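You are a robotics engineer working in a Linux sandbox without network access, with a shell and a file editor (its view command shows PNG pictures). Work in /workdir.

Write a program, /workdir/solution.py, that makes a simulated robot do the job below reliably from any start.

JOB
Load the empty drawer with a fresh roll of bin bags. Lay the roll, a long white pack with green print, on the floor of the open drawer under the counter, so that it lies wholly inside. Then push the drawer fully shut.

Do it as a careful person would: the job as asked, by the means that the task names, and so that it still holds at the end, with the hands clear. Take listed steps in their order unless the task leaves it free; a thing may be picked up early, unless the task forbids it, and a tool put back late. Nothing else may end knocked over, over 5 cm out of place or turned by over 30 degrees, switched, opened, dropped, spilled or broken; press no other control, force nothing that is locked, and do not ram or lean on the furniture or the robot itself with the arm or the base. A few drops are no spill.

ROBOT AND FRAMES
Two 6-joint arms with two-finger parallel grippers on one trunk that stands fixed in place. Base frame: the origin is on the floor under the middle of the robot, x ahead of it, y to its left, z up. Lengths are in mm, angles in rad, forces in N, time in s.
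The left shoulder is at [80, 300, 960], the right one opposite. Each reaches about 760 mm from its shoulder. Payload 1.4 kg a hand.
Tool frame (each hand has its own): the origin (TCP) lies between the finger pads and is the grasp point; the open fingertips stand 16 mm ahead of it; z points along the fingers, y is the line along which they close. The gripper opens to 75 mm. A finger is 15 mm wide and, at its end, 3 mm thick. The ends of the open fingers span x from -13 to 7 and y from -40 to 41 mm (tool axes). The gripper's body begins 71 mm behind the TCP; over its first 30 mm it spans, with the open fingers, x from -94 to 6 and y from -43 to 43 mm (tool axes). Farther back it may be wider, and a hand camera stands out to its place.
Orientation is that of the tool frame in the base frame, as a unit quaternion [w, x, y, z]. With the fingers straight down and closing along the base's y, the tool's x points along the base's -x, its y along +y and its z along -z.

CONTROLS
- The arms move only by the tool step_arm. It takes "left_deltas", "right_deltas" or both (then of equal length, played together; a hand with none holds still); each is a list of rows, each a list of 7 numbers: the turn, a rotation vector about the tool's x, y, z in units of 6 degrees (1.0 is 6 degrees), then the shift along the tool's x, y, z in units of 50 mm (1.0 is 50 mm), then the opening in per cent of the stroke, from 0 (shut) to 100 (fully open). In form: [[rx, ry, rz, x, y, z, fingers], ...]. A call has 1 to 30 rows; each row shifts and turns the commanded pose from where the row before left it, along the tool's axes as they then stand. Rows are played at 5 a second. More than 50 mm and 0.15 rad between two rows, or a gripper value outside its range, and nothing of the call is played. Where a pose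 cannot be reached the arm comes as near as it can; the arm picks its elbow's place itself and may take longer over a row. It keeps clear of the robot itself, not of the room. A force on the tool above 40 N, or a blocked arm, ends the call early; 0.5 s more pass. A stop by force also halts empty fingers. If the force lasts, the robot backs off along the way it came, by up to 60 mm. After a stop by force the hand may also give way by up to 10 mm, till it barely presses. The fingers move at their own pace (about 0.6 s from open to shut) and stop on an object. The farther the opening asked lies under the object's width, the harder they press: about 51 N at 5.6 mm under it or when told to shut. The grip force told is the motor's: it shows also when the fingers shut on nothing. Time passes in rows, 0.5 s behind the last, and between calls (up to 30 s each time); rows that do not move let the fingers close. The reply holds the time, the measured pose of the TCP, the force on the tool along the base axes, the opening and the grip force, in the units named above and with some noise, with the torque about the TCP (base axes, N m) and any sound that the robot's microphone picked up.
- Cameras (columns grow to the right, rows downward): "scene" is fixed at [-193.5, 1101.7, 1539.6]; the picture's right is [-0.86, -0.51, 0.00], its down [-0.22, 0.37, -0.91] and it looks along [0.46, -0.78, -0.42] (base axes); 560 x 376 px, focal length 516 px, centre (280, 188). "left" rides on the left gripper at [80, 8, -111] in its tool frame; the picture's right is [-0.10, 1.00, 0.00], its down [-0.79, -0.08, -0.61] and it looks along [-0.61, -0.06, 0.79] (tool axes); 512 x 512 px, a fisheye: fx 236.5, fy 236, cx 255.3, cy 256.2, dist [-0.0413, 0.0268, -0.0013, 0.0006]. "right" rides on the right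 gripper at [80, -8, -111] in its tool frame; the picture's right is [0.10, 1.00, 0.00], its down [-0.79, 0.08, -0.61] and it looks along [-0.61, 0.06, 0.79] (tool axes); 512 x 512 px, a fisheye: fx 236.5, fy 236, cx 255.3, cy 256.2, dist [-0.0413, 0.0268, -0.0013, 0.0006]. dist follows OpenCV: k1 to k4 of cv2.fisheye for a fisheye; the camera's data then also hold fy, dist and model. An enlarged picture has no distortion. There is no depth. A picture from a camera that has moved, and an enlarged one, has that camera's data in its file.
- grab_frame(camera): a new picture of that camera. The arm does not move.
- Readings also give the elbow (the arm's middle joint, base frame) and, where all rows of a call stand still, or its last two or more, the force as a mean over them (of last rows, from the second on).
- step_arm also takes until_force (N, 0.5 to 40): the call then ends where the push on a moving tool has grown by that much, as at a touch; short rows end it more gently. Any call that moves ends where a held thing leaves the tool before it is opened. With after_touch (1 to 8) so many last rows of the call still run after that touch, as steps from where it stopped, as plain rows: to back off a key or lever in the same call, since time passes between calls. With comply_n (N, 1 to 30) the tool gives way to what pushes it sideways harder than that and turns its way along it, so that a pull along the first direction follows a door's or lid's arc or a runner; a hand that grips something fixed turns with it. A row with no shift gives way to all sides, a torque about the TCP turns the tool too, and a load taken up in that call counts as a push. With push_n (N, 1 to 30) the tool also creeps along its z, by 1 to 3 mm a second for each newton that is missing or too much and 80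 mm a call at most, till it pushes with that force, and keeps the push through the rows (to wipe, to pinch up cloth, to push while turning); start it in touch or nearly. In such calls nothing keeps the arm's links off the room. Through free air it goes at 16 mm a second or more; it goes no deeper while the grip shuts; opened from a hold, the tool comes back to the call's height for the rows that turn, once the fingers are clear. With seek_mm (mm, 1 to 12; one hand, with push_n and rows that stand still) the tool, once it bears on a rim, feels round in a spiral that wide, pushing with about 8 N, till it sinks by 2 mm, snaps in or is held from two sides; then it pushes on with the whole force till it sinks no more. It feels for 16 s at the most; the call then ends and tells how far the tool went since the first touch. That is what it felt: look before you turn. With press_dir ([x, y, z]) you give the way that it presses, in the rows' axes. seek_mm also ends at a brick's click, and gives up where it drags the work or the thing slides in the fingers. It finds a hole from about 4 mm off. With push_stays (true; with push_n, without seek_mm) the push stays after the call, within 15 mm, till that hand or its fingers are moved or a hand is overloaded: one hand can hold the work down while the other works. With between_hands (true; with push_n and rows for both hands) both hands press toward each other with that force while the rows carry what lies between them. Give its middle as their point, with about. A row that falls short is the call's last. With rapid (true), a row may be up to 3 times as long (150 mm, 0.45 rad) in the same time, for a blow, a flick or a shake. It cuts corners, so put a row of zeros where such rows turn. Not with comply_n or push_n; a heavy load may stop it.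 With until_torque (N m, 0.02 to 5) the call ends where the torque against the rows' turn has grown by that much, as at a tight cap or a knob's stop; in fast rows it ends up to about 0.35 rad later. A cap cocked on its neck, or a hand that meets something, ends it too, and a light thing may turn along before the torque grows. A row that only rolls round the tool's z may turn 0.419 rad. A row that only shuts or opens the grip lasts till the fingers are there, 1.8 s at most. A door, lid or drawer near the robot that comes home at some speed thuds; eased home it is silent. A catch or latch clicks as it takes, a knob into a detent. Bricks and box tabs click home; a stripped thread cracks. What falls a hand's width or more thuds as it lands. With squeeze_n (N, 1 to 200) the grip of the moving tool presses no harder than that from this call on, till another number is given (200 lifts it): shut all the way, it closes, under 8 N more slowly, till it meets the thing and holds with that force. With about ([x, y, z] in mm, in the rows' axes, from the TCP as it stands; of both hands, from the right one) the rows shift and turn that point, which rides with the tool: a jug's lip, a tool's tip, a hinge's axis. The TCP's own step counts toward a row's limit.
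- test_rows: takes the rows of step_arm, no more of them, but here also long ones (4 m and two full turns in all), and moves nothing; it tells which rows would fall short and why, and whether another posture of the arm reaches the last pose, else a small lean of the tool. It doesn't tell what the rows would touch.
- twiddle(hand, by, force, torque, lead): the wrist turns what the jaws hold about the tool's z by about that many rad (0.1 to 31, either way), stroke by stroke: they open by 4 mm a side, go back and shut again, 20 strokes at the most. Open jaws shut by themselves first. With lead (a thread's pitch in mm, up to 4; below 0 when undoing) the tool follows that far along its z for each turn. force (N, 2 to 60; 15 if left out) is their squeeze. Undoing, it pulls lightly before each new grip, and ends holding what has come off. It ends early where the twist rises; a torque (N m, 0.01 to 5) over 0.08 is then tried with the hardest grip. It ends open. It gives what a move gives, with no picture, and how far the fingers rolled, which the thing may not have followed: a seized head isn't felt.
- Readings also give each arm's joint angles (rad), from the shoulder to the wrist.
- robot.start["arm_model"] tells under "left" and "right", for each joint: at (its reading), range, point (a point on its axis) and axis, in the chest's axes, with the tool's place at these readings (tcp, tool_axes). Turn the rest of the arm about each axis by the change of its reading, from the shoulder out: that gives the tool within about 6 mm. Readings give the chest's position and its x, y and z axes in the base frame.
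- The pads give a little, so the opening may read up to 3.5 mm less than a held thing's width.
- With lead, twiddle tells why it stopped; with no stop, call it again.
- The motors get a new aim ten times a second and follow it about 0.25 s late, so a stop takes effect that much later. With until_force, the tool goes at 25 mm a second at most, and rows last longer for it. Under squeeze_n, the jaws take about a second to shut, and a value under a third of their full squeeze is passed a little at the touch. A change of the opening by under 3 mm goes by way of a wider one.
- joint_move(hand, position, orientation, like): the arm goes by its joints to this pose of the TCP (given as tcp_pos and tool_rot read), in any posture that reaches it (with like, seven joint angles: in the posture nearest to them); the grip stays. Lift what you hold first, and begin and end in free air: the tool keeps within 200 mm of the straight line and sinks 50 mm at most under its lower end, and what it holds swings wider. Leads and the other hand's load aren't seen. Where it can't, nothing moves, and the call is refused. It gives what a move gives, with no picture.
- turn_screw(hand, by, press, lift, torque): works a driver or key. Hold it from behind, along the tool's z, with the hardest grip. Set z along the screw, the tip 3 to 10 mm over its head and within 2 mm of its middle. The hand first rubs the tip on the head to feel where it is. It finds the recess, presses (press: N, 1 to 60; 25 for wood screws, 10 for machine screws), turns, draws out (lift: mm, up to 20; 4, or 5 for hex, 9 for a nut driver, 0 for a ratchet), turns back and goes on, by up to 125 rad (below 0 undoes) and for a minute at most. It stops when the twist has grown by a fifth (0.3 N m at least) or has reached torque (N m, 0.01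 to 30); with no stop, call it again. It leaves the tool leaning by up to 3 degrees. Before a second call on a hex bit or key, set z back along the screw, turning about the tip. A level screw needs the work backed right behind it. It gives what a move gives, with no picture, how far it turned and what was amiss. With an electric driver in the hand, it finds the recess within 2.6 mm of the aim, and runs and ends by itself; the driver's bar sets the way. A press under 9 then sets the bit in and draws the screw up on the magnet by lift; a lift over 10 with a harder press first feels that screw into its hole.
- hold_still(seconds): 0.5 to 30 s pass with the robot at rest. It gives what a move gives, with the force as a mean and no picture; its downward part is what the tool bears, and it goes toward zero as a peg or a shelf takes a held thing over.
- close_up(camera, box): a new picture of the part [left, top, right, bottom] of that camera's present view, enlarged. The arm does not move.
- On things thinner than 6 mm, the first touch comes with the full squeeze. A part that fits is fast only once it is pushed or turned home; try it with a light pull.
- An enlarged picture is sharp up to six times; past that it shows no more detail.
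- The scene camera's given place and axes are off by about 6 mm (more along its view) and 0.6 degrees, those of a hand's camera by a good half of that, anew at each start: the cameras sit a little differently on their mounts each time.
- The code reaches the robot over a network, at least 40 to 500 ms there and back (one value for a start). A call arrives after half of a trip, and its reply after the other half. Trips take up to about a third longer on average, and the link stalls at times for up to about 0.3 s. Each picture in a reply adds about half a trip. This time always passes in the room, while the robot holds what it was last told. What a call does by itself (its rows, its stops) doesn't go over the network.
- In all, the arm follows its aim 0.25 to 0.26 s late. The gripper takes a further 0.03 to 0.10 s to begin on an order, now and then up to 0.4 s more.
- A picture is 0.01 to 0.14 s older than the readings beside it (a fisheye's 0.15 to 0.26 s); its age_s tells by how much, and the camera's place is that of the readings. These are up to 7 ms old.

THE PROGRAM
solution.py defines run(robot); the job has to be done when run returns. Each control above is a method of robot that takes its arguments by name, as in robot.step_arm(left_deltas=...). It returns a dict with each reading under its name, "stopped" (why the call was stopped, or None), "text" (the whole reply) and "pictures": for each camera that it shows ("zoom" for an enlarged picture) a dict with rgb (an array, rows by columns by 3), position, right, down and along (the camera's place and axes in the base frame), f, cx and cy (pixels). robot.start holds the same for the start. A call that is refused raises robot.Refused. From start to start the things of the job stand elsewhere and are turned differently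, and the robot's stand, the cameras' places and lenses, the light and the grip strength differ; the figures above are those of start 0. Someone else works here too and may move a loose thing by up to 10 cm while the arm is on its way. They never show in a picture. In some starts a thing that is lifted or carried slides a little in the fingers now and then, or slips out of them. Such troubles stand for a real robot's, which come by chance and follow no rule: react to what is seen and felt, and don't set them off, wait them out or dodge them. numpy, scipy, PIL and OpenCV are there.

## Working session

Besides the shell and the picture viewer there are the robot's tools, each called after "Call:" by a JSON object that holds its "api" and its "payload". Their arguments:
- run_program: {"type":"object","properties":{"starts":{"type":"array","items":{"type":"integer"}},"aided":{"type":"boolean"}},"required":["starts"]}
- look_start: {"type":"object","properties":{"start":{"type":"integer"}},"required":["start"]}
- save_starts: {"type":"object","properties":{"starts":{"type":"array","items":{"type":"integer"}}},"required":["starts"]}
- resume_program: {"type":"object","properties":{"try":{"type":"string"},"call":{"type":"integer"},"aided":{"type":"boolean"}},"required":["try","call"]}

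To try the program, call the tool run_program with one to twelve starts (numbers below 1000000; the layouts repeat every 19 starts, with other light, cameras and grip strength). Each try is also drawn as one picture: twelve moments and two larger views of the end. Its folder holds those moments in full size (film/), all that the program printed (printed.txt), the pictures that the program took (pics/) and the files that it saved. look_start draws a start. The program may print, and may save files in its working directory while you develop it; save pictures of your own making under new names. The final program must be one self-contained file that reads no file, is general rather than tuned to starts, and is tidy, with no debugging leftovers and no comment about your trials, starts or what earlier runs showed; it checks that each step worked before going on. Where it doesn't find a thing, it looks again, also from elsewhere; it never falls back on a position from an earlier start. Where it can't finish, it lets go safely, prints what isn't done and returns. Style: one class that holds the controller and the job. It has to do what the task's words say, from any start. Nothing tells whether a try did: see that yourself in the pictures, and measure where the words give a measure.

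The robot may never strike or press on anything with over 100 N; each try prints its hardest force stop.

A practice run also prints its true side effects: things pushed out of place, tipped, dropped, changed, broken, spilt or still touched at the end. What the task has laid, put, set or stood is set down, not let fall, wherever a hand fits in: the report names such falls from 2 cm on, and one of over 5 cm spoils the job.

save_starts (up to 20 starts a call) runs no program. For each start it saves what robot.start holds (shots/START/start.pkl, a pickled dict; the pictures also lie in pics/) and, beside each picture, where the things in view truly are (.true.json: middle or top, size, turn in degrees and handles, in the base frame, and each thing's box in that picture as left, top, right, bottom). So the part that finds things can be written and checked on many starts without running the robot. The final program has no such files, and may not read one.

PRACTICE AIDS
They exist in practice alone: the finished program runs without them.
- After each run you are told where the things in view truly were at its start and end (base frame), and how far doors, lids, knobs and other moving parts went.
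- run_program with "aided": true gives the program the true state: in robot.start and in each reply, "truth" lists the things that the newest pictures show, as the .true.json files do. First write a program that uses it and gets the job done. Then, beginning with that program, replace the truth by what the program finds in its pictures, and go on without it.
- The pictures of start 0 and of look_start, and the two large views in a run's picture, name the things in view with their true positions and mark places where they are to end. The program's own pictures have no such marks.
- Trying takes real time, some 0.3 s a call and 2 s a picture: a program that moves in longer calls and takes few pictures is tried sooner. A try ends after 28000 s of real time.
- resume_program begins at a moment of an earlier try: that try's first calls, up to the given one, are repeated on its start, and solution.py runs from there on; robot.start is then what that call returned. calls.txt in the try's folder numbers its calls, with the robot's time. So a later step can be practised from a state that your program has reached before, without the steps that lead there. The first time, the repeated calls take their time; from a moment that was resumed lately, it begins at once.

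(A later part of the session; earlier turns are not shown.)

Call:
{"api": "run_program", "payload": {"starts": [19,21,22,24,28,30,32,34,36,39], "aided": true}}

```text
start 19: the program ran to its end; ended at 117 s after 44 calls; force stops 0; side effects: none; picture: runs/011_start19/film.png
truly, at the start (base frame, mm): roll of trash bags middle [572.0, 267.0, 937.0], turned 137.0 degrees; dish cupboard drawer inside top [648.0, 169.0, 768.0], turned -45.0 degrees; dish cupboard drawer middle [602.0, 122.0, 786.0], slid to 280.0 (shut 0.0, open 475.0); gas range front right knob middle [347.0, 413.0, 856.0], turned to 0.0 degrees (shut 0.0, open 160.0); gas range back right knob middle [276.0, 484.0, 856.0], turned to 0.0 degrees (shut 0.0, open 160.0); front right burner cap middle [395.0, 595.0, 935.0], turned -45.0 degrees; gas range oven dial middle [135.0, 625.0, 856.0], turned to 0.0 degrees (shut 0.0, open 230.0); serving spoon middle [627.0, 462.0, 921.0], turned 45.0 degrees; wooden spoon middle [698.0, 419.0, 918.0], turned 43.0 degrees
truly, at the end (base frame, mm): dish cupboard drawer middle [800.0, 320.0, 786.0], slid to -0.0 (shut 0.0, open 475.0); gas range front right knob middle [347.0, 413.0, 856.0], turned to 0.0 degrees (shut 0.0, open 160.0); wooden spoon middle [698.0, 419.0, 918.0], turned 43.0 degrees; trivet middle [797.0, 235.0, 919.0], turned -45.0 degrees; serving spoon middle [627.0, 462.0, 921.0], turned 45.0 degrees; lid middle [818.0, 45.0, 1004.0], turned -45.0 degrees; gas range back right knob middle [276.0, 484.0, 856.0], turned to 0.0 degrees (shut 0.0, open 160.0); front right burner cap middle [395.0, 595.0, 935.0], turned -45.0 degrees
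truly, parts that move: dish cupboard drawer slides from 0 (shut) to 475 (open) mm: 280 at the start, -0 to 280 on the way, -0 at the end; gas range front right knob turns from 0 (shut) to 160 (open) degrees: 0 at the start, 0 to 0 on the way, 0 at the end; gas range back right knob turns from 0 (shut) to 160 (open) degrees: 0 at the start, 0 to 0 on the way, 0 at the end; gas range oven dial turns from 0 (shut) to 230 (open) degrees: 0 at the start, 0 to 0 on the way, 0 at the end; dish cupboard door turns from 0 (shut) to 94 (open) degrees: 0 at the start, 0 to 0 on the way, 0 at the end
The roll lies in the drawer, and the drawer is shut.

start 21: the program ran to its end; ended at 109 s after 41 calls; force stops 0; side effects: none; picture: runs/011_start21/film.png
truly, at the start (base frame, mm): roll of trash bags middle [564.0, 573.0, 937.0], turned -45.0 degrees; dish cupboard drawer inside top [648.0, 452.0, 768.0], turned -45.0 degrees; dish cupboard drawer middle [602.0, 405.0, 786.0], slid to 280.0 (shut 0.0, open 475.0); gas range front right knob middle [347.0, 696.0, 856.0], turned to 0.0 degrees (shut 0.0, open 160.0)
truly, at the end (base frame, mm): dish cupboard drawer middle [800.0, 603.0, 786.0], slid to 0.0 (shut 0.0, open 475.0); lid middle [815.0, 330.0, 1004.0], turned -45.0 degrees; cumin jar middle [815.0, 330.0, 960.0], turned -45.0 degrees; trivet middle [794.0, 521.0, 919.0], turned -45.0 degrees
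truly, parts that move: dish cupboard drawer slides from 0 (shut) to 475 (open) mm: 280 at the start, 0 to 280 on the way, 0 at the end; gas range front right knob turns from 0 (shut) to 160 (open) degrees: 0 at the start, 0 to 0 on the way, 0 at the end; gas range back right knob turns from 0 (shut) to 160 (open) degrees: 0 at the start, 0 to 0 on the way, 0 at the end; dish cupboard door turns from 0 (shut) to 94 (open) degrees: 0 at the start, 0 to 0 on the way, 0 at the end
The roll lies in the drawer, and the drawer is shut.

start 22: the program ran to its end; ended at 90 s after 32 calls; force stops 0; side effects: none; picture: runs/011_start22/film.png
truly, at the start (base frame, mm): roll of trash bags middle [557.0, 276.0, 937.0], turned -41.0 degrees; dish cupboard drawer inside top [648.0, 169.0, 768.0], turned -45.0 degrees; dish cupboard drawer middle [602.0, 122.0, 786.0], slid to 280.0 (shut 0.0, open 475.0); gas range back right knob middle [276.0, 484.0, 856.0], turned to 0.0 degrees (shut 0.0, open 160.0); gas range front right knob middle [347.0, 413.0, 856.0], turned to 0.0 degrees (shut 0.0, open 160.0); front right burner cap middle [395.0, 595.0, 935.0], turned -45.0 degrees; gas range oven dial middle [135.0, 625.0, 856.0], turned to 0.0 degrees (shut 0.0, open 230.0); right range grate middle [477.0, 730.0, 934.0], turned -45.0 degrees
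truly, at the end (base frame, mm): roll of trash bags middle [551.0, 112.0, 794.0], turned -46.0 degrees; dish cupboard drawer inside top [648.0, 169.0, 768.0], turned -45.0 degrees; dish cupboard drawer middle [602.0, 122.0, 786.0], slid to 280.0 (shut 0.0, open 475.0); trivet middle [851.0, 182.0, 919.0], turned -45.0 degrees; wooden spoon middle [752.0, 366.0, 918.0], turned 43.0 degrees; serving spoon middle [681.0, 408.0, 921.0], turned 45.0 degrees; gas range front right knob middle [347.0, 413.0, 856.0], turned to 0.0 degrees (shut 0.0, open 160.0)
truly, parts that move: dish cupboard drawer slides from 0 (shut) to 475 (open) mm: 280 at the start, 280 to 280 on the way, 280 at the end; gas range back right knob turns from 0 (shut) to 160 (open) degrees: 0 at the start, 0 to 0 on the way, 0 at the end; gas range front right knob turns from 0 (shut) to 160 (open) degrees: 0 at the start, 0 to 0 on the way, 0 at the end; gas range oven dial turns from 0 (shut) to 230 (open) degrees: 0 at the start, 0 to 0 on the way, 0 at the end; dish cupboard door turns from 0 (shut) to 94 (open) degrees: 0 at the start, 0 to 0 on the way, 0 at the end
Not done: push the drawer shut (the drawer's front is out of reach).

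start 24: the program ran to its end; ended at 119 s after 44 calls; force stops 0; side effects: none; picture: runs/011_start24/film.png
truly, at the start (base frame, mm): roll of trash bags middle [454.0, 400.0, 937.0], turned -45.0 degrees; dish cupboard drawer inside top [578.0, 240.0, 768.0], turned -45.0 degrees; dish cupboard drawer middle [531.0, 193.0, 786.0], slid to 280.0 (shut 0.0, open 475.0); gas range back right knob middle [205.0, 555.0, 856.0], turned to 0.0 degrees (shut 0.0, open 160.0); gas range front right knob middle [276.0, 484.0, 856.0], turned to 0.0 degrees (shut 0.0, open 160.0); front right burner cap middle [324.0, 666.0, 935.0], turned -45.0 degrees; gas range oven dial middle [64.0, 696.0, 856.0], turned to 0.0 degrees (shut 0.0, open 230.0); right range grate middle [406.0, 801.0, 934.0], turned -45.0 degrees; serving spoon middle [515.0, 574.0, 921.0], turned 45.0 degrees; gas range back left knob middle [-77.0, 838.0, 856.0], turned to 0.0 degrees (shut 0.0, open 160.0); wooden spoon middle [585.0, 532.0, 918.0], turned 43.0 degrees
truly, at the end (base frame, mm): dish cupboard drawer middle [729.0, 391.0, 786.0], slid to -0.0 (shut 0.0, open 475.0); gas range front right knob middle [276.0, 484.0, 856.0], turned to 0.0 degrees (shut 0.0, open 160.0); trivet middle [684.0, 348.0, 919.0], turned -45.0 degrees; lid middle [706.0, 157.0, 1004.0], turned -45.0 degrees; cumin jar middle [706.0, 157.0, 960.0], turned -45.0 degrees; wooden spoon middle [585.0, 532.0, 918.0], turned 43.0 degrees; gas range back right knob middle [205.0, 555.0, 856.0], turned to 0.0 degrees (shut 0.0, open 160.0); serving spoon middle [515.0, 574.0, 921.0], turned 45.0 degrees; front right burner cap middle [324.0, 666.0, 935.0], turned -45.0 degrees
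truly, parts that move: dish cupboard drawer slides from 0 (shut) to 475 (open) mm: 280 at the start, -0 to 280 on the way, -0 at the end; gas range back right knob turns from 0 (shut) to 160 (open) degrees: 0 at the start, 0 to 0 on the way, 0 at the end; gas range front right knob turns from 0 (shut) to 160 (open) degrees: 0 at the start, 0 to 0 on the way, 0 at the end; gas range oven dial turns from 0 (shut) to 230 (open) degrees: 0 at the start, 0 to 0 on the way, 0 at the end; gas range back left knob turns from 0 (shut) to 160 (open) degrees: 0 at the start, 0 to 0 on the way, 0 at the end; dish cupboard door turns from 0 (shut) to 94 (open) degrees: 0 at the start, 0 to 0 on the way, 0 at the end
The roll lies in the drawer, and the drawer is shut.

start 28: the program ran to its end; ended at 119 s after 50 calls; force stops 0; side effects: none; picture: runs/011_start28/film.png
truly, at the start (base frame, mm): roll of trash bags middle [618.0, 270.0, 937.0], turned 142.0 degrees; dish cupboard drawer inside top [648.0, 240.0, 768.0], turned -45.0 degrees; dish cupboard drawer middle [602.0, 193.0, 786.0], slid to 280.0 (shut 0.0, open 475.0); gas range front right knob middle [347.0, 484.0, 856.0], turned to 0.0 degrees (shut 0.0, open 160.0); serving spoon middle [672.0, 530.0, 921.0], turned 45.0 degrees; wooden spoon middle [742.0, 488.0, 918.0], turned 43.0 degrees; trivet middle [841.0, 304.0, 919.0], turned -45.0 degrees
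truly, at the end (base frame, mm): roll of trash bags middle [750.0, 393.0, 793.0], turned 135.0 degrees; dish cupboard drawer inside top [846.0, 438.0, 768.0], turned -45.0 degrees; dish cupboard drawer middle [800.0, 391.0, 786.0], slid to 0.0 (shut 0.0, open 475.0); gas range front right knob middle [347.0, 484.0, 856.0], turned to 0.0 degrees (shut 0.0, open 160.0); wooden spoon middle [742.0, 488.0, 918.0], turned 43.0 degrees; serving spoon middle [672.0, 530.0, 921.0], turned 45.0 degrees; trivet middle [841.0, 304.0, 919.0], turned -45.0 degrees
truly, parts that move: dish cupboard drawer slides from 0 (shut) to 475 (open) mm: 280 at the start, 0 to 280 on the way, 0 at the end; gas range front right knob turns from 0 (shut) to 160 (open) degrees: 0 at the start, 0 to 0 on the way, 0 at the end; dish cupboard door turns from 0 (shut) to 94 (open) degrees: 0 at the start, 0 to 0 on the way, 0 at the end
The roll lies in the drawer, and the drawer is shut.

start 30: the program ran to its end; ended at 128 s after 53 calls; force stops 0; side effects: none; picture: runs/011_start30/film.png
truly, at the start (base frame, mm): roll of trash bags middle [693.0, 353.0, 937.0], turned -39.0 degrees; dish cupboard drawer inside top [719.0, 310.0, 768.0], turned -45.0 degrees; dish cupboard drawer middle [672.0, 264.0, 786.0], slid to 280.0 (shut 0.0, open 475.0); gas range front right knob middle [418.0, 555.0, 856.0], turned to 0.0 degrees (shut 0.0, open 160.0); gas range back right knob middle [347.0, 625.0, 856.0], turned to 0.0 degrees (shut 0.0, open 160.0)
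truly, at the end (base frame, mm): dish cupboard drawer middle [870.0, 462.0, 786.0], slid to -0.0 (shut 0.0, open 475.0); gas range front right knob middle [418.0, 555.0, 856.0], turned to 0.0 degrees (shut 0.0, open 160.0); gas range back right knob middle [347.0, 625.0, 856.0], turned to 0.0 degrees (shut 0.0, open 160.0); wooden spoon middle [825.0, 571.0, 918.0], turned 43.0 degrees
truly, parts that move: dish cupboard drawer slides from 0 (shut) to 475 (open) mm: 280 at the start, 0 to 280 on the way, -0 at the end; gas range front right knob turns from 0 (shut) to 160 (open) degrees: 0 at the start, 0 to 0 on the way, 0 at the end; gas range back right knob turns from 0 (shut) to 160 (open) degrees: 0 at the start, 0 to 0 on the way, 0 at the end; dish cupboard door turns from 0 (shut) to 94 (open) degrees: 0 at the start, 0 to 0 on the way, 0 at the end
The roll lies in the drawer, and the drawer is shut.

start 32: the program ran to its end; ended at 100 s after 34 calls; force stops 0; side effects: none; picture: runs/011_start32/film.png
truly, at the start (base frame, mm): roll of trash bags middle [483.0, 604.0, 937.0], turned 0.0 degrees; dish cupboard drawer middle [639.0, 512.0, 786.0], slid to 280.0 (shut 0.0, open 475.0); gas range back right knob middle [153.0, 537.0, 856.0], turned to 0.0 degrees (shut 0.0, open 160.0); gas range front right knob middle [253.0, 537.0, 856.0], turned to 0.0 degrees (shut 0.0, open 160.0); front right burner cap middle [158.0, 700.0, 935.0], turned 0.0 degrees; gas range oven dial middle [-47.0, 537.0, 856.0], turned to 0.0 degrees (shut 0.0, open 230.0); right range grate middle [120.0, 853.0, 934.0], turned 0.0 degrees; serving spoon middle [403.0, 770.0, 921.0], turned 90.0 degrees; wooden spoon middle [483.0, 790.0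, 918.0], turned 88.0 degrees; gas range back left knob middle [-247.0, 537.0, 856.0], turned to 0.0 degrees (shut 0.0, open 160.0)
truly, at the end (base frame, mm): dish cupboard drawer inside top [639.0, 858.0, 768.0], turned 0.0 degrees; dish cupboard drawer middle [639.0, 792.0, 786.0], slid to -0.0 (shut 0.0, open 475.0); lid middle [833.0, 610.0, 1004.0], turned 0.0 degrees; trivet middle [683.0, 730.0, 919.0], turned 0.0 degrees; cumin jar middle [833.0, 610.0, 960.0], turned 0.0 degrees; gas range front right knob middle [253.0, 537.0, 856.0], turned to 0.0 degrees (shut 0.0, open 160.0); wooden spoon middle [483.0, 790.0, 918.0], turned 88.0 degrees; serving spoon middle [403.0, 770.0, 921.0], turned 90.0 degrees
truly, parts that move: dish cupboard drawer slides from 0 (shut) to 475 (open) mm: 280 at the start, -0 to 280 on the way, -0 at the end; gas range back right knob turns from 0 (shut) to 160 (open) degrees: 0 at the start, 0 to 0 on the way, 0 at the end; gas range front right knob turns from 0 (shut) to 160 (open) degrees: 0 at the start, 0 to 0 on the way, 0 at the end; gas range oven dial turns from 0 (shut) to 230 (open) degrees: 0 at the start, 0 to 0 on the way, 0 at the end; gas range back left knob turns from 0 (shut) to 160 (open) degrees: 0 at the start, 0 to 0 on the way, 0 at the end; dish cupboard door turns from 0 (shut) to 94 (open) degrees: 0 at the start, 0 to 0 on the way, 0 at the end
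The roll lies in the drawer, and the drawer is shut.

start 34: the program ran to its end; ended at 116 s after 44 calls; force stops 0; side effects: none; picture: runs/011_start34/film.png
truly, at the start (base frame, mm): roll of trash bags middle [460.0, 313.0, 937.0], turned 141.0 degrees; dish cupboard drawer inside top [578.0, 169.0, 768.0], turned -45.0 degrees; dish cupboard drawer middle [531.0, 122.0, 786.0], slid to 280.0 (shut 0.0, open 475.0); gas range back right knob middle [205.0, 484.0, 856.0], turned to 0.0 degrees (shut 0.0, open 160.0); front right burner cap middle [324.0, 595.0, 935.0], turned -45.0 degrees; gas range front right knob middle [276.0, 413.0, 856.0], turned to 0.0 degrees (shut 0.0, open 160.0); gas range oven dial middle [64.0, 625.0, 856.0], turned to 0.0 degrees (shut 0.0, open 230.0); right range grate middle [406.0, 730.0, 934.0], turned -45.0 degrees; back right burner cap middle [529.0, 800.0, 935.0], turned -45.0 degrees; left range grate middle [169.0, 967.0, 934.0], turned -45.0 degrees; serving spoon middle [601.0, 460.0, 921.0], turned 45.0 degrees
truly, at the end (base frame, mm): dish cupboard drawer middle [729.0, 320.0, 786.0], slid to -0.0 (shut 0.0, open 475.0); gas range front right knob middle [276.0, 413.0, 856.0], turned to 0.0 degrees (shut 0.0, open 160.0); wooden spoon middle [672.0, 417.0, 918.0], turned 43.0 degrees; serving spoon middle [601.0, 460.0, 921.0], turned 45.0 degrees; front right burner cap middle [324.0, 595.0, 935.0], turned -45.0 degrees; gas range back right knob middle [205.0, 484.0, 856.0], turned to 0.0 degrees (shut 0.0, open 160.0); trivet middle [771.0, 233.0, 919.0], turned -45.0 degrees
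truly, parts that move: dish cupboard drawer slides from 0 (shut) to 475 (open) mm: 280 at the start, -0 to 280 on the way, -0 at the end; gas range back right knob turns from 0 (shut) to 160 (open) degrees: 0 at the start, 0 to 0 on the way, 0 at the end; gas range front right knob turns from 0 (shut) to 160 (open) degrees: 0 at the start, 0 to 0 on the way, 0 at the end; gas range oven dial turns from 0 (shut) to 230 (open) degrees: 0 at the start, 0 to 0 on the way, 0 at the end; dish cupboard door turns from 0 (shut) to 94 (open) degrees: 0 at the start, 0 to 0 on the way, 0 at the end
The roll lies in the drawer, and the drawer is shut.

start 36: the program ran to its end; ended at 120 s after 44 calls; force stops 0; side effects: none; picture: runs/011_start36/film.png
truly, at the start (base frame, mm): roll of trash bags middle [548.0, 235.0, 937.0], turned -45.0 degrees; dish cupboard drawer inside top [648.0, 98.0, 768.0], turned -45.0 degrees; dish cupboard drawer middle [602.0, 52.0, 786.0], slid to 280.0 (shut 0.0, open 475.0); gas range front right knob middle [347.0, 343.0, 856.0], turned to 0.0 degrees (shut 0.0, open 160.0); gas range back right knob middle [276.0, 413.0, 856.0], turned to 0.0 degrees (shut 0.0, open 160.0); front right burner cap middle [395.0, 525.0, 935.0], turned -45.0 degrees; serving spoon middle [609.0, 409.0, 921.0], turned 45.0 degrees; wooden spoon middle [680.0, 367.0, 918.0], turned 43.0 degrees; right range grate middle [477.0, 660.0, 934.0], turned -45.0 degrees
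truly, at the end (base frame, mm): dish cupboard drawer middle [800.0, 250.0, 786.0], slid to -0.0 (shut 0.0, open 475.0); gas range front right knob middle [347.0, 343.0, 856.0], turned to 0.0 degrees (shut 0.0, open 160.0); trivet middle [779.0, 183.0, 919.0], turned -45.0 degrees; wooden spoon middle [680.0, 367.0, 918.0], turned 43.0 degrees; lid middle [800.0, -8.0, 1004.0], turned -45.0 degrees; serving spoon middle [609.0, 409.0, 921.0], turned 45.0 degrees; front right burner cap middle [395.0, 525.0, 935.0], turned -45.0 degrees; cumin jar middle [800.0, -8.0, 960.0], turned -45.0 degrees
truly, parts that move: dish cupboard drawer slides from 0 (shut) to 475 (open) mm: 280 at the start, -0 to 280 on the way, -0 at the end; gas range front right knob turns from 0 (shut) to 160 (open) degrees: 0 at the start, 0 to 0 on the way, 0 at the end; gas range back right knob turns from 0 (shut) to 160 (open) degrees: 0 at the start, 0 to 0 on the way, 0 at the end; dish cupboard door turns from 0 (shut) to 94 (open) degrees: 0 at the start, 0 to 0 on the way, 0 at the end
The roll lies in the drawer, and the drawer is shut.

start 39: the program ran to its end; ended at 131 s after 58 calls; force stops 0; side effects: none; picture: runs/011_start39/film.png
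truly, at the start (base frame, mm): roll of trash bags middle [500.0, 354.0, 937.0], turned -45.0 degrees; dish cupboard drawer inside top [613.0, 204.0, 768.0], turned -45.0 degrees; dish cupboard drawer middle [566.0, 158.0, 786.0], slid to 280.0 (shut 0.0, open 475.0); gas range back right knob middle [241.0, 519.0, 856.0], turned to 0.0 degrees (shut 0.0, open 160.0); gas range front right knob middle [311.0, 449.0, 856.0], turned to 0.0 degrees (shut 0.0, open 160.0); front right burner cap middle [359.0, 631.0, 935.0], turned -45.0 degrees; gas range oven dial middle [99.0, 661.0, 856.0], turned to 0.0 degrees (shut 0.0, open 230.0); right range grate middle [441.0, 766.0, 934.0], turned -45.0 degrees; serving spoon middle [561.0, 528.0, 921.0], turned 45.0 degrees; wooden spoon middle [631.0, 486.0, 918.0], turned 43.0 degrees
truly, at the end (base frame, mm): dish cupboard drawer middle [764.0, 356.0, 786.0], slid to 0.0 (shut 0.0, open 475.0); gas range front right knob middle [311.0, 449.0, 856.0], turned to 0.0 degrees (shut 0.0, open 160.0); trivet middle [730.0, 302.0, 919.0], turned -45.0 degrees; lid middle [752.0, 111.0, 1004.0], turned -45.0 degrees; cumin jar middle [752.0, 111.0, 960.0], turned -45.0 degrees; wooden spoon middle [631.0, 486.0, 918.0], turned 43.0 degrees; serving spoon middle [561.0, 528.0, 921.0], turned 45.0 degrees; front right burner cap middle [359.0, 631.0, 935.0], turned -45.0 degrees
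truly, parts that move: dish cupboard drawer slides from 0 (shut) to 475 (open) mm: 280 at the start, 0 to 280.1 on the way, 0 at the end; gas range back right knob turns from 0 (shut) to 160 (open) degrees: 0 at the start, 0 to 0 on the way, 0 at the end; gas range front right knob turns from 0 (shut) to 160 (open) degrees: 0 at the start, 0 to 0 on the way, 0 at the end; gas range oven dial turns from 0 (shut) to 230 (open) degrees: 0 at the start, 0 to 0 on the way, 0 at the end; dish cupboard door turns from 0 (shut) to 94 (open) degrees: 0 at the start, 0 to 0 on the way, 0 at the end
The roll lies in the drawer, and the drawer is shut.
```

```bash
cd /workdir && ls && cat tr.sh && wc -l job.py && ls -d */ | head -30
```

```text
cal.pkl
cal.py
cal2.py
col.py
data.py
dev.py
explore1.py
inject.py
job.py
job_v1.py
kin.py
meas.py
mk.py
mont.py
my
pics
runs
shots
sm.py
solution.py
start0
t1.py
t10.py
t11.py
t12.py
t13.py
t14.py
t15.py
t16.py
t17.py
t18.py
t19.py
t2.py
t20.py
t21.py
t3.py
t4.py
t5.py
t6.py
t7.py
t8.py
t9.py
tab.py
tr.sh
views.pkl
vis.py
#!/bin/bash
# tr.sh RUN from-pattern to-pattern
grep -vE "^plan_way|^plan_laying|^look.* good True" runs/$1/trace.txt | sed -E 's/ \([0-9.]+s\)//; s/xy .* shift \[[^]]*\]//; s/F \[[^]]*\] //; s/step n=[0-9]+ //; s/until_force/uf/; s/in row ([0-9]+) \(left hand\): the/\1/' | cut -c1-120 | sed -n "/$2/,/$3/p"
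959 job.py
my/
pics/
runs/
shots/
start0/
```

```bash
cd /workdir && sed -n 1,330p job.py
```

```text
"""Lay the roll of bin bags in the open drawer, then push the drawer shut.

A box model of the counter and the drawer is fitted to every picture of the hand camera. The fit
tells where the furniture stands, how far the drawer is out and by how much the hand's readings
are off. Poses are planned in the counter frame: u points out of the counter's front edge, v runs
along that edge from the drawer's middle, z is the height over the floor. Lengths are in mm.
"""
from itertools import product
from types import SimpleNamespace

import cv2
import numpy as np
from scipy.ndimage import uniform_filter1d
from scipy.optimize import least_squares
from scipy.spatial.transform import Rotation

OUT, ALONG, UP = np.eye(3)
FINGERS_DOWN = np.diag([-1.0, 1.0, -1.0])
OPEN, SHUT = 75.0, 0.0
WORKING_POSTURE = np.array([0, 0.4, 0, 1.5, 0.7, np.pi / 2, 0])
FINGERTIP = np.array([-3.0, 0.0, 16.0])
HAND_CAMERA = np.array([80.0, 0.0, -111.0])

COUNTER_TOP = 910.0
DRAWER_FLOOR = 768.0
DRAWER_RIM = 845.0
DRAWER_HALF_WIDTH = 236.0
FRONT_FACE = -30.0          # u of the shut drawer's outer face
FRONT_WALL = -60.0          # u of the shut drawer's inner front wall
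ROLL_HALF_LENGTH = 95.0
ROLL_RADIUS = 27.0

MOST_LAG = 11.0             # in free air the soft joints leave the tool so far off its command
STANDOFF = 75.0             # the last look at the roll is from so far back
LIFT = 38.0
WITHDRAWAL = 45.0           # opened fingers go back so far, and then rise
RISE = 70.0
RUN_UP = 30.0               # a push begins so far before the drawer's front
OVERTRAVEL = 40.0           # and the last one aims so far beyond its shut place

# Tone of a surface: how warm its colour is beside white.
TONE = np.array([2.0, 0.6])
WHITE, ROOM, WARM, UNKNOWN = 0.0, 0.48, 1.0, np.nan

# The estimate: the counter frame's x, y and heading in the base frame, how far the drawer is out,
# what the readings of the three wrist joints are off by, and a last shift of the hand (base axes).
HEADING, SLIDE, WRIST, SHIFT = 2, 3, slice(4, 7), slice(7, 10)
FIRST_DOUBT = np.array([60, 60, 0.2, 40, 0.05, 0.04, 0.05, 3, 3, 5])
DRIFT = np.array([0, 0, 0, 1, 0.005, 0.005, 0.005, 1.8, 1.8, 1.8])      # from one look to the next


def turn(vector):
    """Rotation matrices of rotation vectors."""
    vector = np.asarray(vector, float)
    return Rotation.from_rotvec(vector.reshape(-1, 3)).as_matrix().reshape(vector.shape + (3,))


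def turn_about(axis, angle):
    """Rotation matrices about one axis."""
    return turn(np.asarray(angle, float)[..., None] * axis)


def turn_vector(matrix):
    """Rotation vectors of rotation matrices."""
    return Rotation.from_matrix(matrix.reshape(-1, 3, 3)).as_rotvec().reshape(matrix.shape[:-1])


def attitude(bearing, lean, spin):
    """Tool axes: the fingers lean from straight down toward a bearing and spin about themselves."""
    return turn_about(UP, bearing) @ turn_about(ALONG, -lean) @ FINGERS_DOWN @ turn_about(UP, spin)


def unit(vector):
    return vector / (np.linalg.norm(vector, axis=-1, keepdims=True) + 1e-12)


def capped(vector, length):
    """The vector, shortened to a length if it is longer."""
    return vector * min(1, length / (np.linalg.norm(vector) + 1e-9))


def grid(*ranges):
    """All combinations of the ranges' values, as one array for each range."""
    return [axis.ravel().astype(float) for axis in np.meshgrid(*ranges, indexing="ij")]


def shortfall(value, wanted):
    """A cost that grows as a value falls below what is wanted."""
    return np.clip(1 - value / wanted, 0, None) ** 2


def true_angles(readings, estimate):
    """The joint angles that go with rows of joint readings."""
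    return readings + np.r_[np.zeros(4), estimate[WRIST]]


def furniture(slide):
    """Boxes (tone, low corner, high corner): the counter, the drawer's five parts, the rest."""
    back = slide + FRONT_WALL + 12
    return [
        (WARM, (-620, -305, 880), (0, 305, COUNTER_TOP)),
        (WARM, (back, -278, 735), (slide + FRONT_FACE, 278, 875)),
        (WHITE, (-500, -249, 766), (back, 249, DRAWER_FLOOR)),
        (WHITE, (-500, -249, 766), (back, -DRAWER_HALF_WIDTH, DRAWER_RIM)),
        (WHITE, (-500, DRAWER_HALF_WIDTH, 766), (back, 249, DRAWER_RIM)),
        (WHITE, (back - 12, -249, 766), (back, 249, DRAWER_RIM)),
        (WHITE, (-620, -1065, 0), (2, -305, 908)),                   # range
        (UNKNOWN, (0, -1040, 720), (69, -330, 790)),                 # oven handle
        (UNKNOWN, (-600, -305, 0), (FRONT_FACE, 300, 732)),          # cupboard
        (UNKNOWN, (-600, -305, 0), (-49, -250, 880)),
        (UNKNOWN, (-600, 250, 0), (-49, 305, 880)),
    ]


def obstacles(slide, loose_things):
    """Low and high corners of all that the arm keeps clear of."""
    boxes = [box[1:] for box in furniture(slide)] + [
        ((slide + FRONT_FACE, -100, 797), (slide + 14, 100, 811)),   # drawer handle
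        ((FRONT_FACE, 233, 510), (15, 253, 710)),                    # door handle
        ((0, -1040, 825), (36, -355, 888)),                          # knobs
        ((-600, -1030, 900), (-31, -350, 957)),                      # grates
        ((-620, 310, 0), (1500, 400, 2500)),                         # wall
    ]
    if loose_things:
        boxes.append(((-620, -305, COUNTER_TOP), (-10, 305, COUNTER_TOP + 2 * ROLL_RADIUS)))
    return np.array(boxes, float).transpose(1, 0, 2)


def box_distance(points, low, high):
    """Distance from each point to the nearest box."""
    outside = np.maximum(low - points[..., None, :], points[..., None, :] - high)
    return np.linalg.norm(np.clip(outside, 0, None), axis=-1).min(-1)


def first_hit(boxes, eye, rays):
    """Tone and distance of what each ray meets first."""
    tones, low, high = (np.array(column, float) for column in zip(*boxes))
    scale = 1 / np.where(np.abs(rays) < 1e-9, 1e-9, rays)[:, None]
    to_low, to_high = (low - eye) * scale, (high - eye) * scale
    enter, leave = np.minimum(to_low, to_high).max(2), np.maximum(to_low, to_high).min(2)
    distance = np.where((enter < leave) & (enter > 0), enter, np.inf)
    nearest = distance.min(1)
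    return np.where(np.isfinite(nearest), tones[distance.argmin(1)], ROOM), nearest


def to_pixels(picture, rays):
    """Where rays, given in the camera's axes, fall in a fisheye picture."""
    radius = np.hypot(rays[..., 0], rays[..., 1]) + 1e-9
    angle = np.arctan2(radius, rays[..., 2])
    scale = angle * np.polyval([*picture["dist"][::-1], 1], angle ** 2) / radius
    return np.stack([picture["cx"] + picture["f"] * scale * rays[..., 0],
                     picture["cy"] + picture["fy"] * scale * rays[..., 1]], -1)


def to_rays(picture, pixels):
    """Unit rays, in the camera's axes, through pixels of a fisheye picture."""
    flat = (pixels - [picture["cx"], picture["cy"]]) / [picture["f"], picture["fy"]]
    angles = np.linspace(0, 1.6, 200)
    radii = angles * np.polyval([*picture["dist"][::-1], 1], angles ** 2)
    angle = np.interp(np.linalg.norm(flat, axis=-1), radii, angles)[:, None]
    return np.hstack([unit(flat) * np.sin(angle), np.cos(angle)])


def sample(image, pixels):
    """The image's values at an array of pixels; zero outside the image."""
    pixels = pixels.astype(np.float32)
    parts = [cv2.remap(image, pixels[first:first + 30000], None, cv2.INTER_LINEAR)
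             for first in range(0, len(pixels), 30000)]
    return np.concatenate(parts)


def roll_shape():
    """Points whose hull is the roll: a round body and two flat ends, its length along x."""
    x, angle = grid((-64, 64), np.radians(np.arange(0, 360, 30)))
    body = np.column_stack([x, 25.5 * np.cos(angle), 24 * np.sin(angle)])
    ends = np.column_stack(grid((-ROLL_HALF_LENGTH, ROLL_HALF_LENGTH), (-25, 25), 0))
    return np.vstack([body, ends])


def roll_extent(axis):
    """How far a lying roll reaches from its centre along u, v and z."""
    return ROLL_HALF_LENGTH * np.abs(axis) + ROLL_RADIUS * np.abs(axis[..., [1, 0, 2]])


def roll_change(roll, other):
    """How far two sightings of the roll differ, in what matters to a grip."""
    shift = other.centre - roll.centre
    return np.linalg.norm(np.r_[shift - 0.5 * (shift @ roll.axis) * roll.axis,
                                100 * np.cross(roll.axis, other.axis)])


def hand_balls(gap):
    """Balls (x, y, z, radius) that cover the hand, in the tool frame; the fingertips come first."""
    half = gap / 2
    tips = [(-3, half, 8, 10), (-3, -half, 8, 10)]
    sides = [(-3, half + 6, -25, 10), (-35, half + 6, -25, 10), (-3, half + 12, -60, 11),
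             (-78, half + 12, -60, 11), (-5, 34, -80, 13), (-83, 34, -80, 13)]
    middle = [(-80, 0, -95, 16), (-43, 0, -115, 33), (-43, 0, -165, 35), (40, 0, -125, 12),
              (86, 0, -119, 26)]
    return np.array(tips + sides + [(x, -y, z, r) for x, y, z, r in sides] + middle, float)


def hand_hulls(gap):
    """Convex point sets, in the tool frame, that cover the hand in its own camera's view."""
    half = gap / 2
    finger = np.array([(7, half, 16), (-13, half, 16), (7, half + 4, 16), (7, half, -70),
                       (7, half + 22, -62), (-90, half + 22, -62), (-90, half, -62)])
    return [finger, finger * [1, -1, 1],
            np.array(list(product((-94, 6), (-46, 46), (-66, -88))), float),
            np.array(list(product((-70, -14), (-28, 28), (-80, -170))), float)]


class DrawerLoader:
    """Controls the robot and does the job. A step that cannot be done raises RuntimeError."""

    def __init__(self, robot):
        self.robot = robot
        self.readings = robot.start
        self.hand = "left"
        self.aim = self.read_pose()
        self.gap = OPEN
        self.white = None
        self.warmth = None
        self.estimate = np.zeros(10)
        self.doubt = None
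        self.sounds = ""

    # ---- readings and frames ----

    def call(self, control, **arguments):
        """Use a control that gives readings, and keep them."""
        self.readings = getattr(self.robot, control)(**arguments)
        self.sounds += self.readings.get("heard", "")
        return self.readings

    def reading(self, name, hand=None):
        return np.array(self.readings[f"{hand or self.hand}_{name}"], float)

    def read_pose(self):
        """The tool's pose in the base frame, as the motors tell it."""
        quaternion = np.roll(self.reading("tool_rot"), -1)
        return self.reading("tcp_pos"), Rotation.from_quat(quaternion).as_matrix()

    def to_counter(self, points, estimate=None):
        """Points of the base frame in the counter frame."""
        estimate = self.estimate if estimate is None else estimate
        return (points - [*estimate[:2], 0]) @ turn_about(UP, estimate[HEADING])

    def pose(self, angles=None, estimate=None):
        """The tool's true pose in the counter frame, now or at given joint readings."""
        angles = self.reading("joint angles") if angles is None else angles
        estimate = self.estimate if estimate is None else estimate
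        positions, axes = self.forward(true_angles(angles[None], estimate))[:2]
        return (self.to_counter(positions[0] + estimate[SHIFT], estimate),
                turn_about(UP, -estimate[HEADING]) @ axes[0])

    # ---- kinematics and clearance ----

    def forward(self, angles, hand=None):
        """Tool poses, joint places and joint axes (base frame) for rows of joint angles."""
        model = self.robot.start["arm_model"][hand or self.hand]
        chest = np.array(self.robot.start["chest position"])
        hinges = unit(np.array(model["axis"]))
        turns = turn((angles - model["at"]).T[..., None] * hinges[:, None])
        rotation, offset = np.tile(np.eye(3), (len(angles), 1, 1)), np.zeros((len(angles), 3))
        places, directions = [], []
        for point, hinge, change in zip(chest + model["point"], hinges, turns):
            places.append(rotation @ point + offset)
            directions.append(rotation @ hinge)
            rotation = rotation @ change
            offset = places[-1] - rotation @ point
        return (rotation @ (chest + model["tcp"]) + offset, rotation @ np.transpose(model["tool_axes"]),
                np.stack(places, 1), np.stack(directions, 1))

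    def inverse(self, positions, axes, near=None):
        """Joint readings for true poses, and their slack to the limits (below 0: out of reach)."""
        model = self.robot.start["arm_model"][self.hand]
        low, high = np.transpose(model["range"])
        heading = turn_about(UP, self.estimate[HEADING])
        positions = positions @ heading.T + [*self.estimate[:2], 0] - self.estimate[SHIFT]
        axes = heading @ axes
        angles = np.tile(WORKING_POSTURE if near is None else near, (len(positions), 1))
        if near is None:
            reach = positions - model["point"][0]
            angles[:, 0] = np.arctan2(reach[:, 1], reach[:, 0]) * model["axis"][0][2]
        for _ in range(16):
            at, at_axes, places, directions = self.forward(true_angles(angles, self.estimate))
            miss = np.hstack([positions - at, 200 * turn_vector(axes @ at_axes.swapaxes(1, 2))])
            effect = np.dstack([np.cross(directions, at[:, None] - places), 200 * directions])
            pull = np.linalg.solve(effect.swapaxes(1, 2) @ effect + 50 * np.eye(6), miss[..., None])
            step = (effect @ pull)[..., 0]
            step /= np.maximum(1, np.abs(step).max(1, keepdims=True) / 0.5)
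            angles = np.clip(angles + step, low, high)
        stretched = np.array([0, 0, 0, 0.35, 0, 0, 0])
        slack = np.minimum(angles - low - stretched, high - angles)[:, high > low].min(1)
        return angles, np.where(np.linalg.norm(miss, axis=1) < 1, slack, -1)

    def arm_balls(self, angles, gap, hand=None):
        """Centres (base frame) and radii of balls that cover the hand and the forearm."""
        position, axes, places, _ = self.forward(angles, hand)
        balls = hand_balls(gap)
        centres = position[:, None] + balls[:, :3] @ axes.swapaxes(1, 2)
        outward = unit(places[:, 5] - position - axes @ [-43, 0, -167])
        links = [places[:, 5] + 25 * outward, *np.linspace(places[:, 3], places[:, 4], 4)]
        return np.hstack([centres, np.stack(links, 1)]), np.r_[balls[:, 3], np.full(5, 42)]

    def clearance(self, angles, gap, slide=None, at_work=True):
        """The arm's least distance to the room and to the rest of the robot.

        At work the fingertips may touch things; on the way they also keep above the counter's.
        """
        centres, radii = self.arm_balls(true_angles(angles, self.estimate), gap)
        centres += self.estimate[SHIFT]
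        if at_work:
            centres, radii = centres[:, 2:], radii[2:]
        slide = self.estimate[SLIDE] if slide is None else slide
        room = box_distance(self.to_counter(centres), *obstacles(slide, not at_work))
        trunk = box_distance(centres, np.array([[-100, -435, 800], [-100, -80, 0]]),
                             np.array([[155, 435, 866], [60, 80, 1700]]))
        idle = "right" if self.hand == "left" else "left"
        others, sizes = self.arm_balls(self.reading("joint angles", idle)[None], OPEN, idle)
        other_arm = (np.linalg.norm(centres[:, :, None] - others, axis=-1) - sizes).min(-1)
        return (np.minimum(room, np.minimum(trunk, other_arm) - 15) - radii).min(1)

    def assess(self, stations, axes, gap, slide=None):
        """Least joint slack and clearance of each attitude over its true positions at the stations."""
        slack, clear = np.full((2, len(axes)), np.inf)
        for positions in stations:
            alive = np.flatnonzero(slack > 0)
            if len(alive):
```

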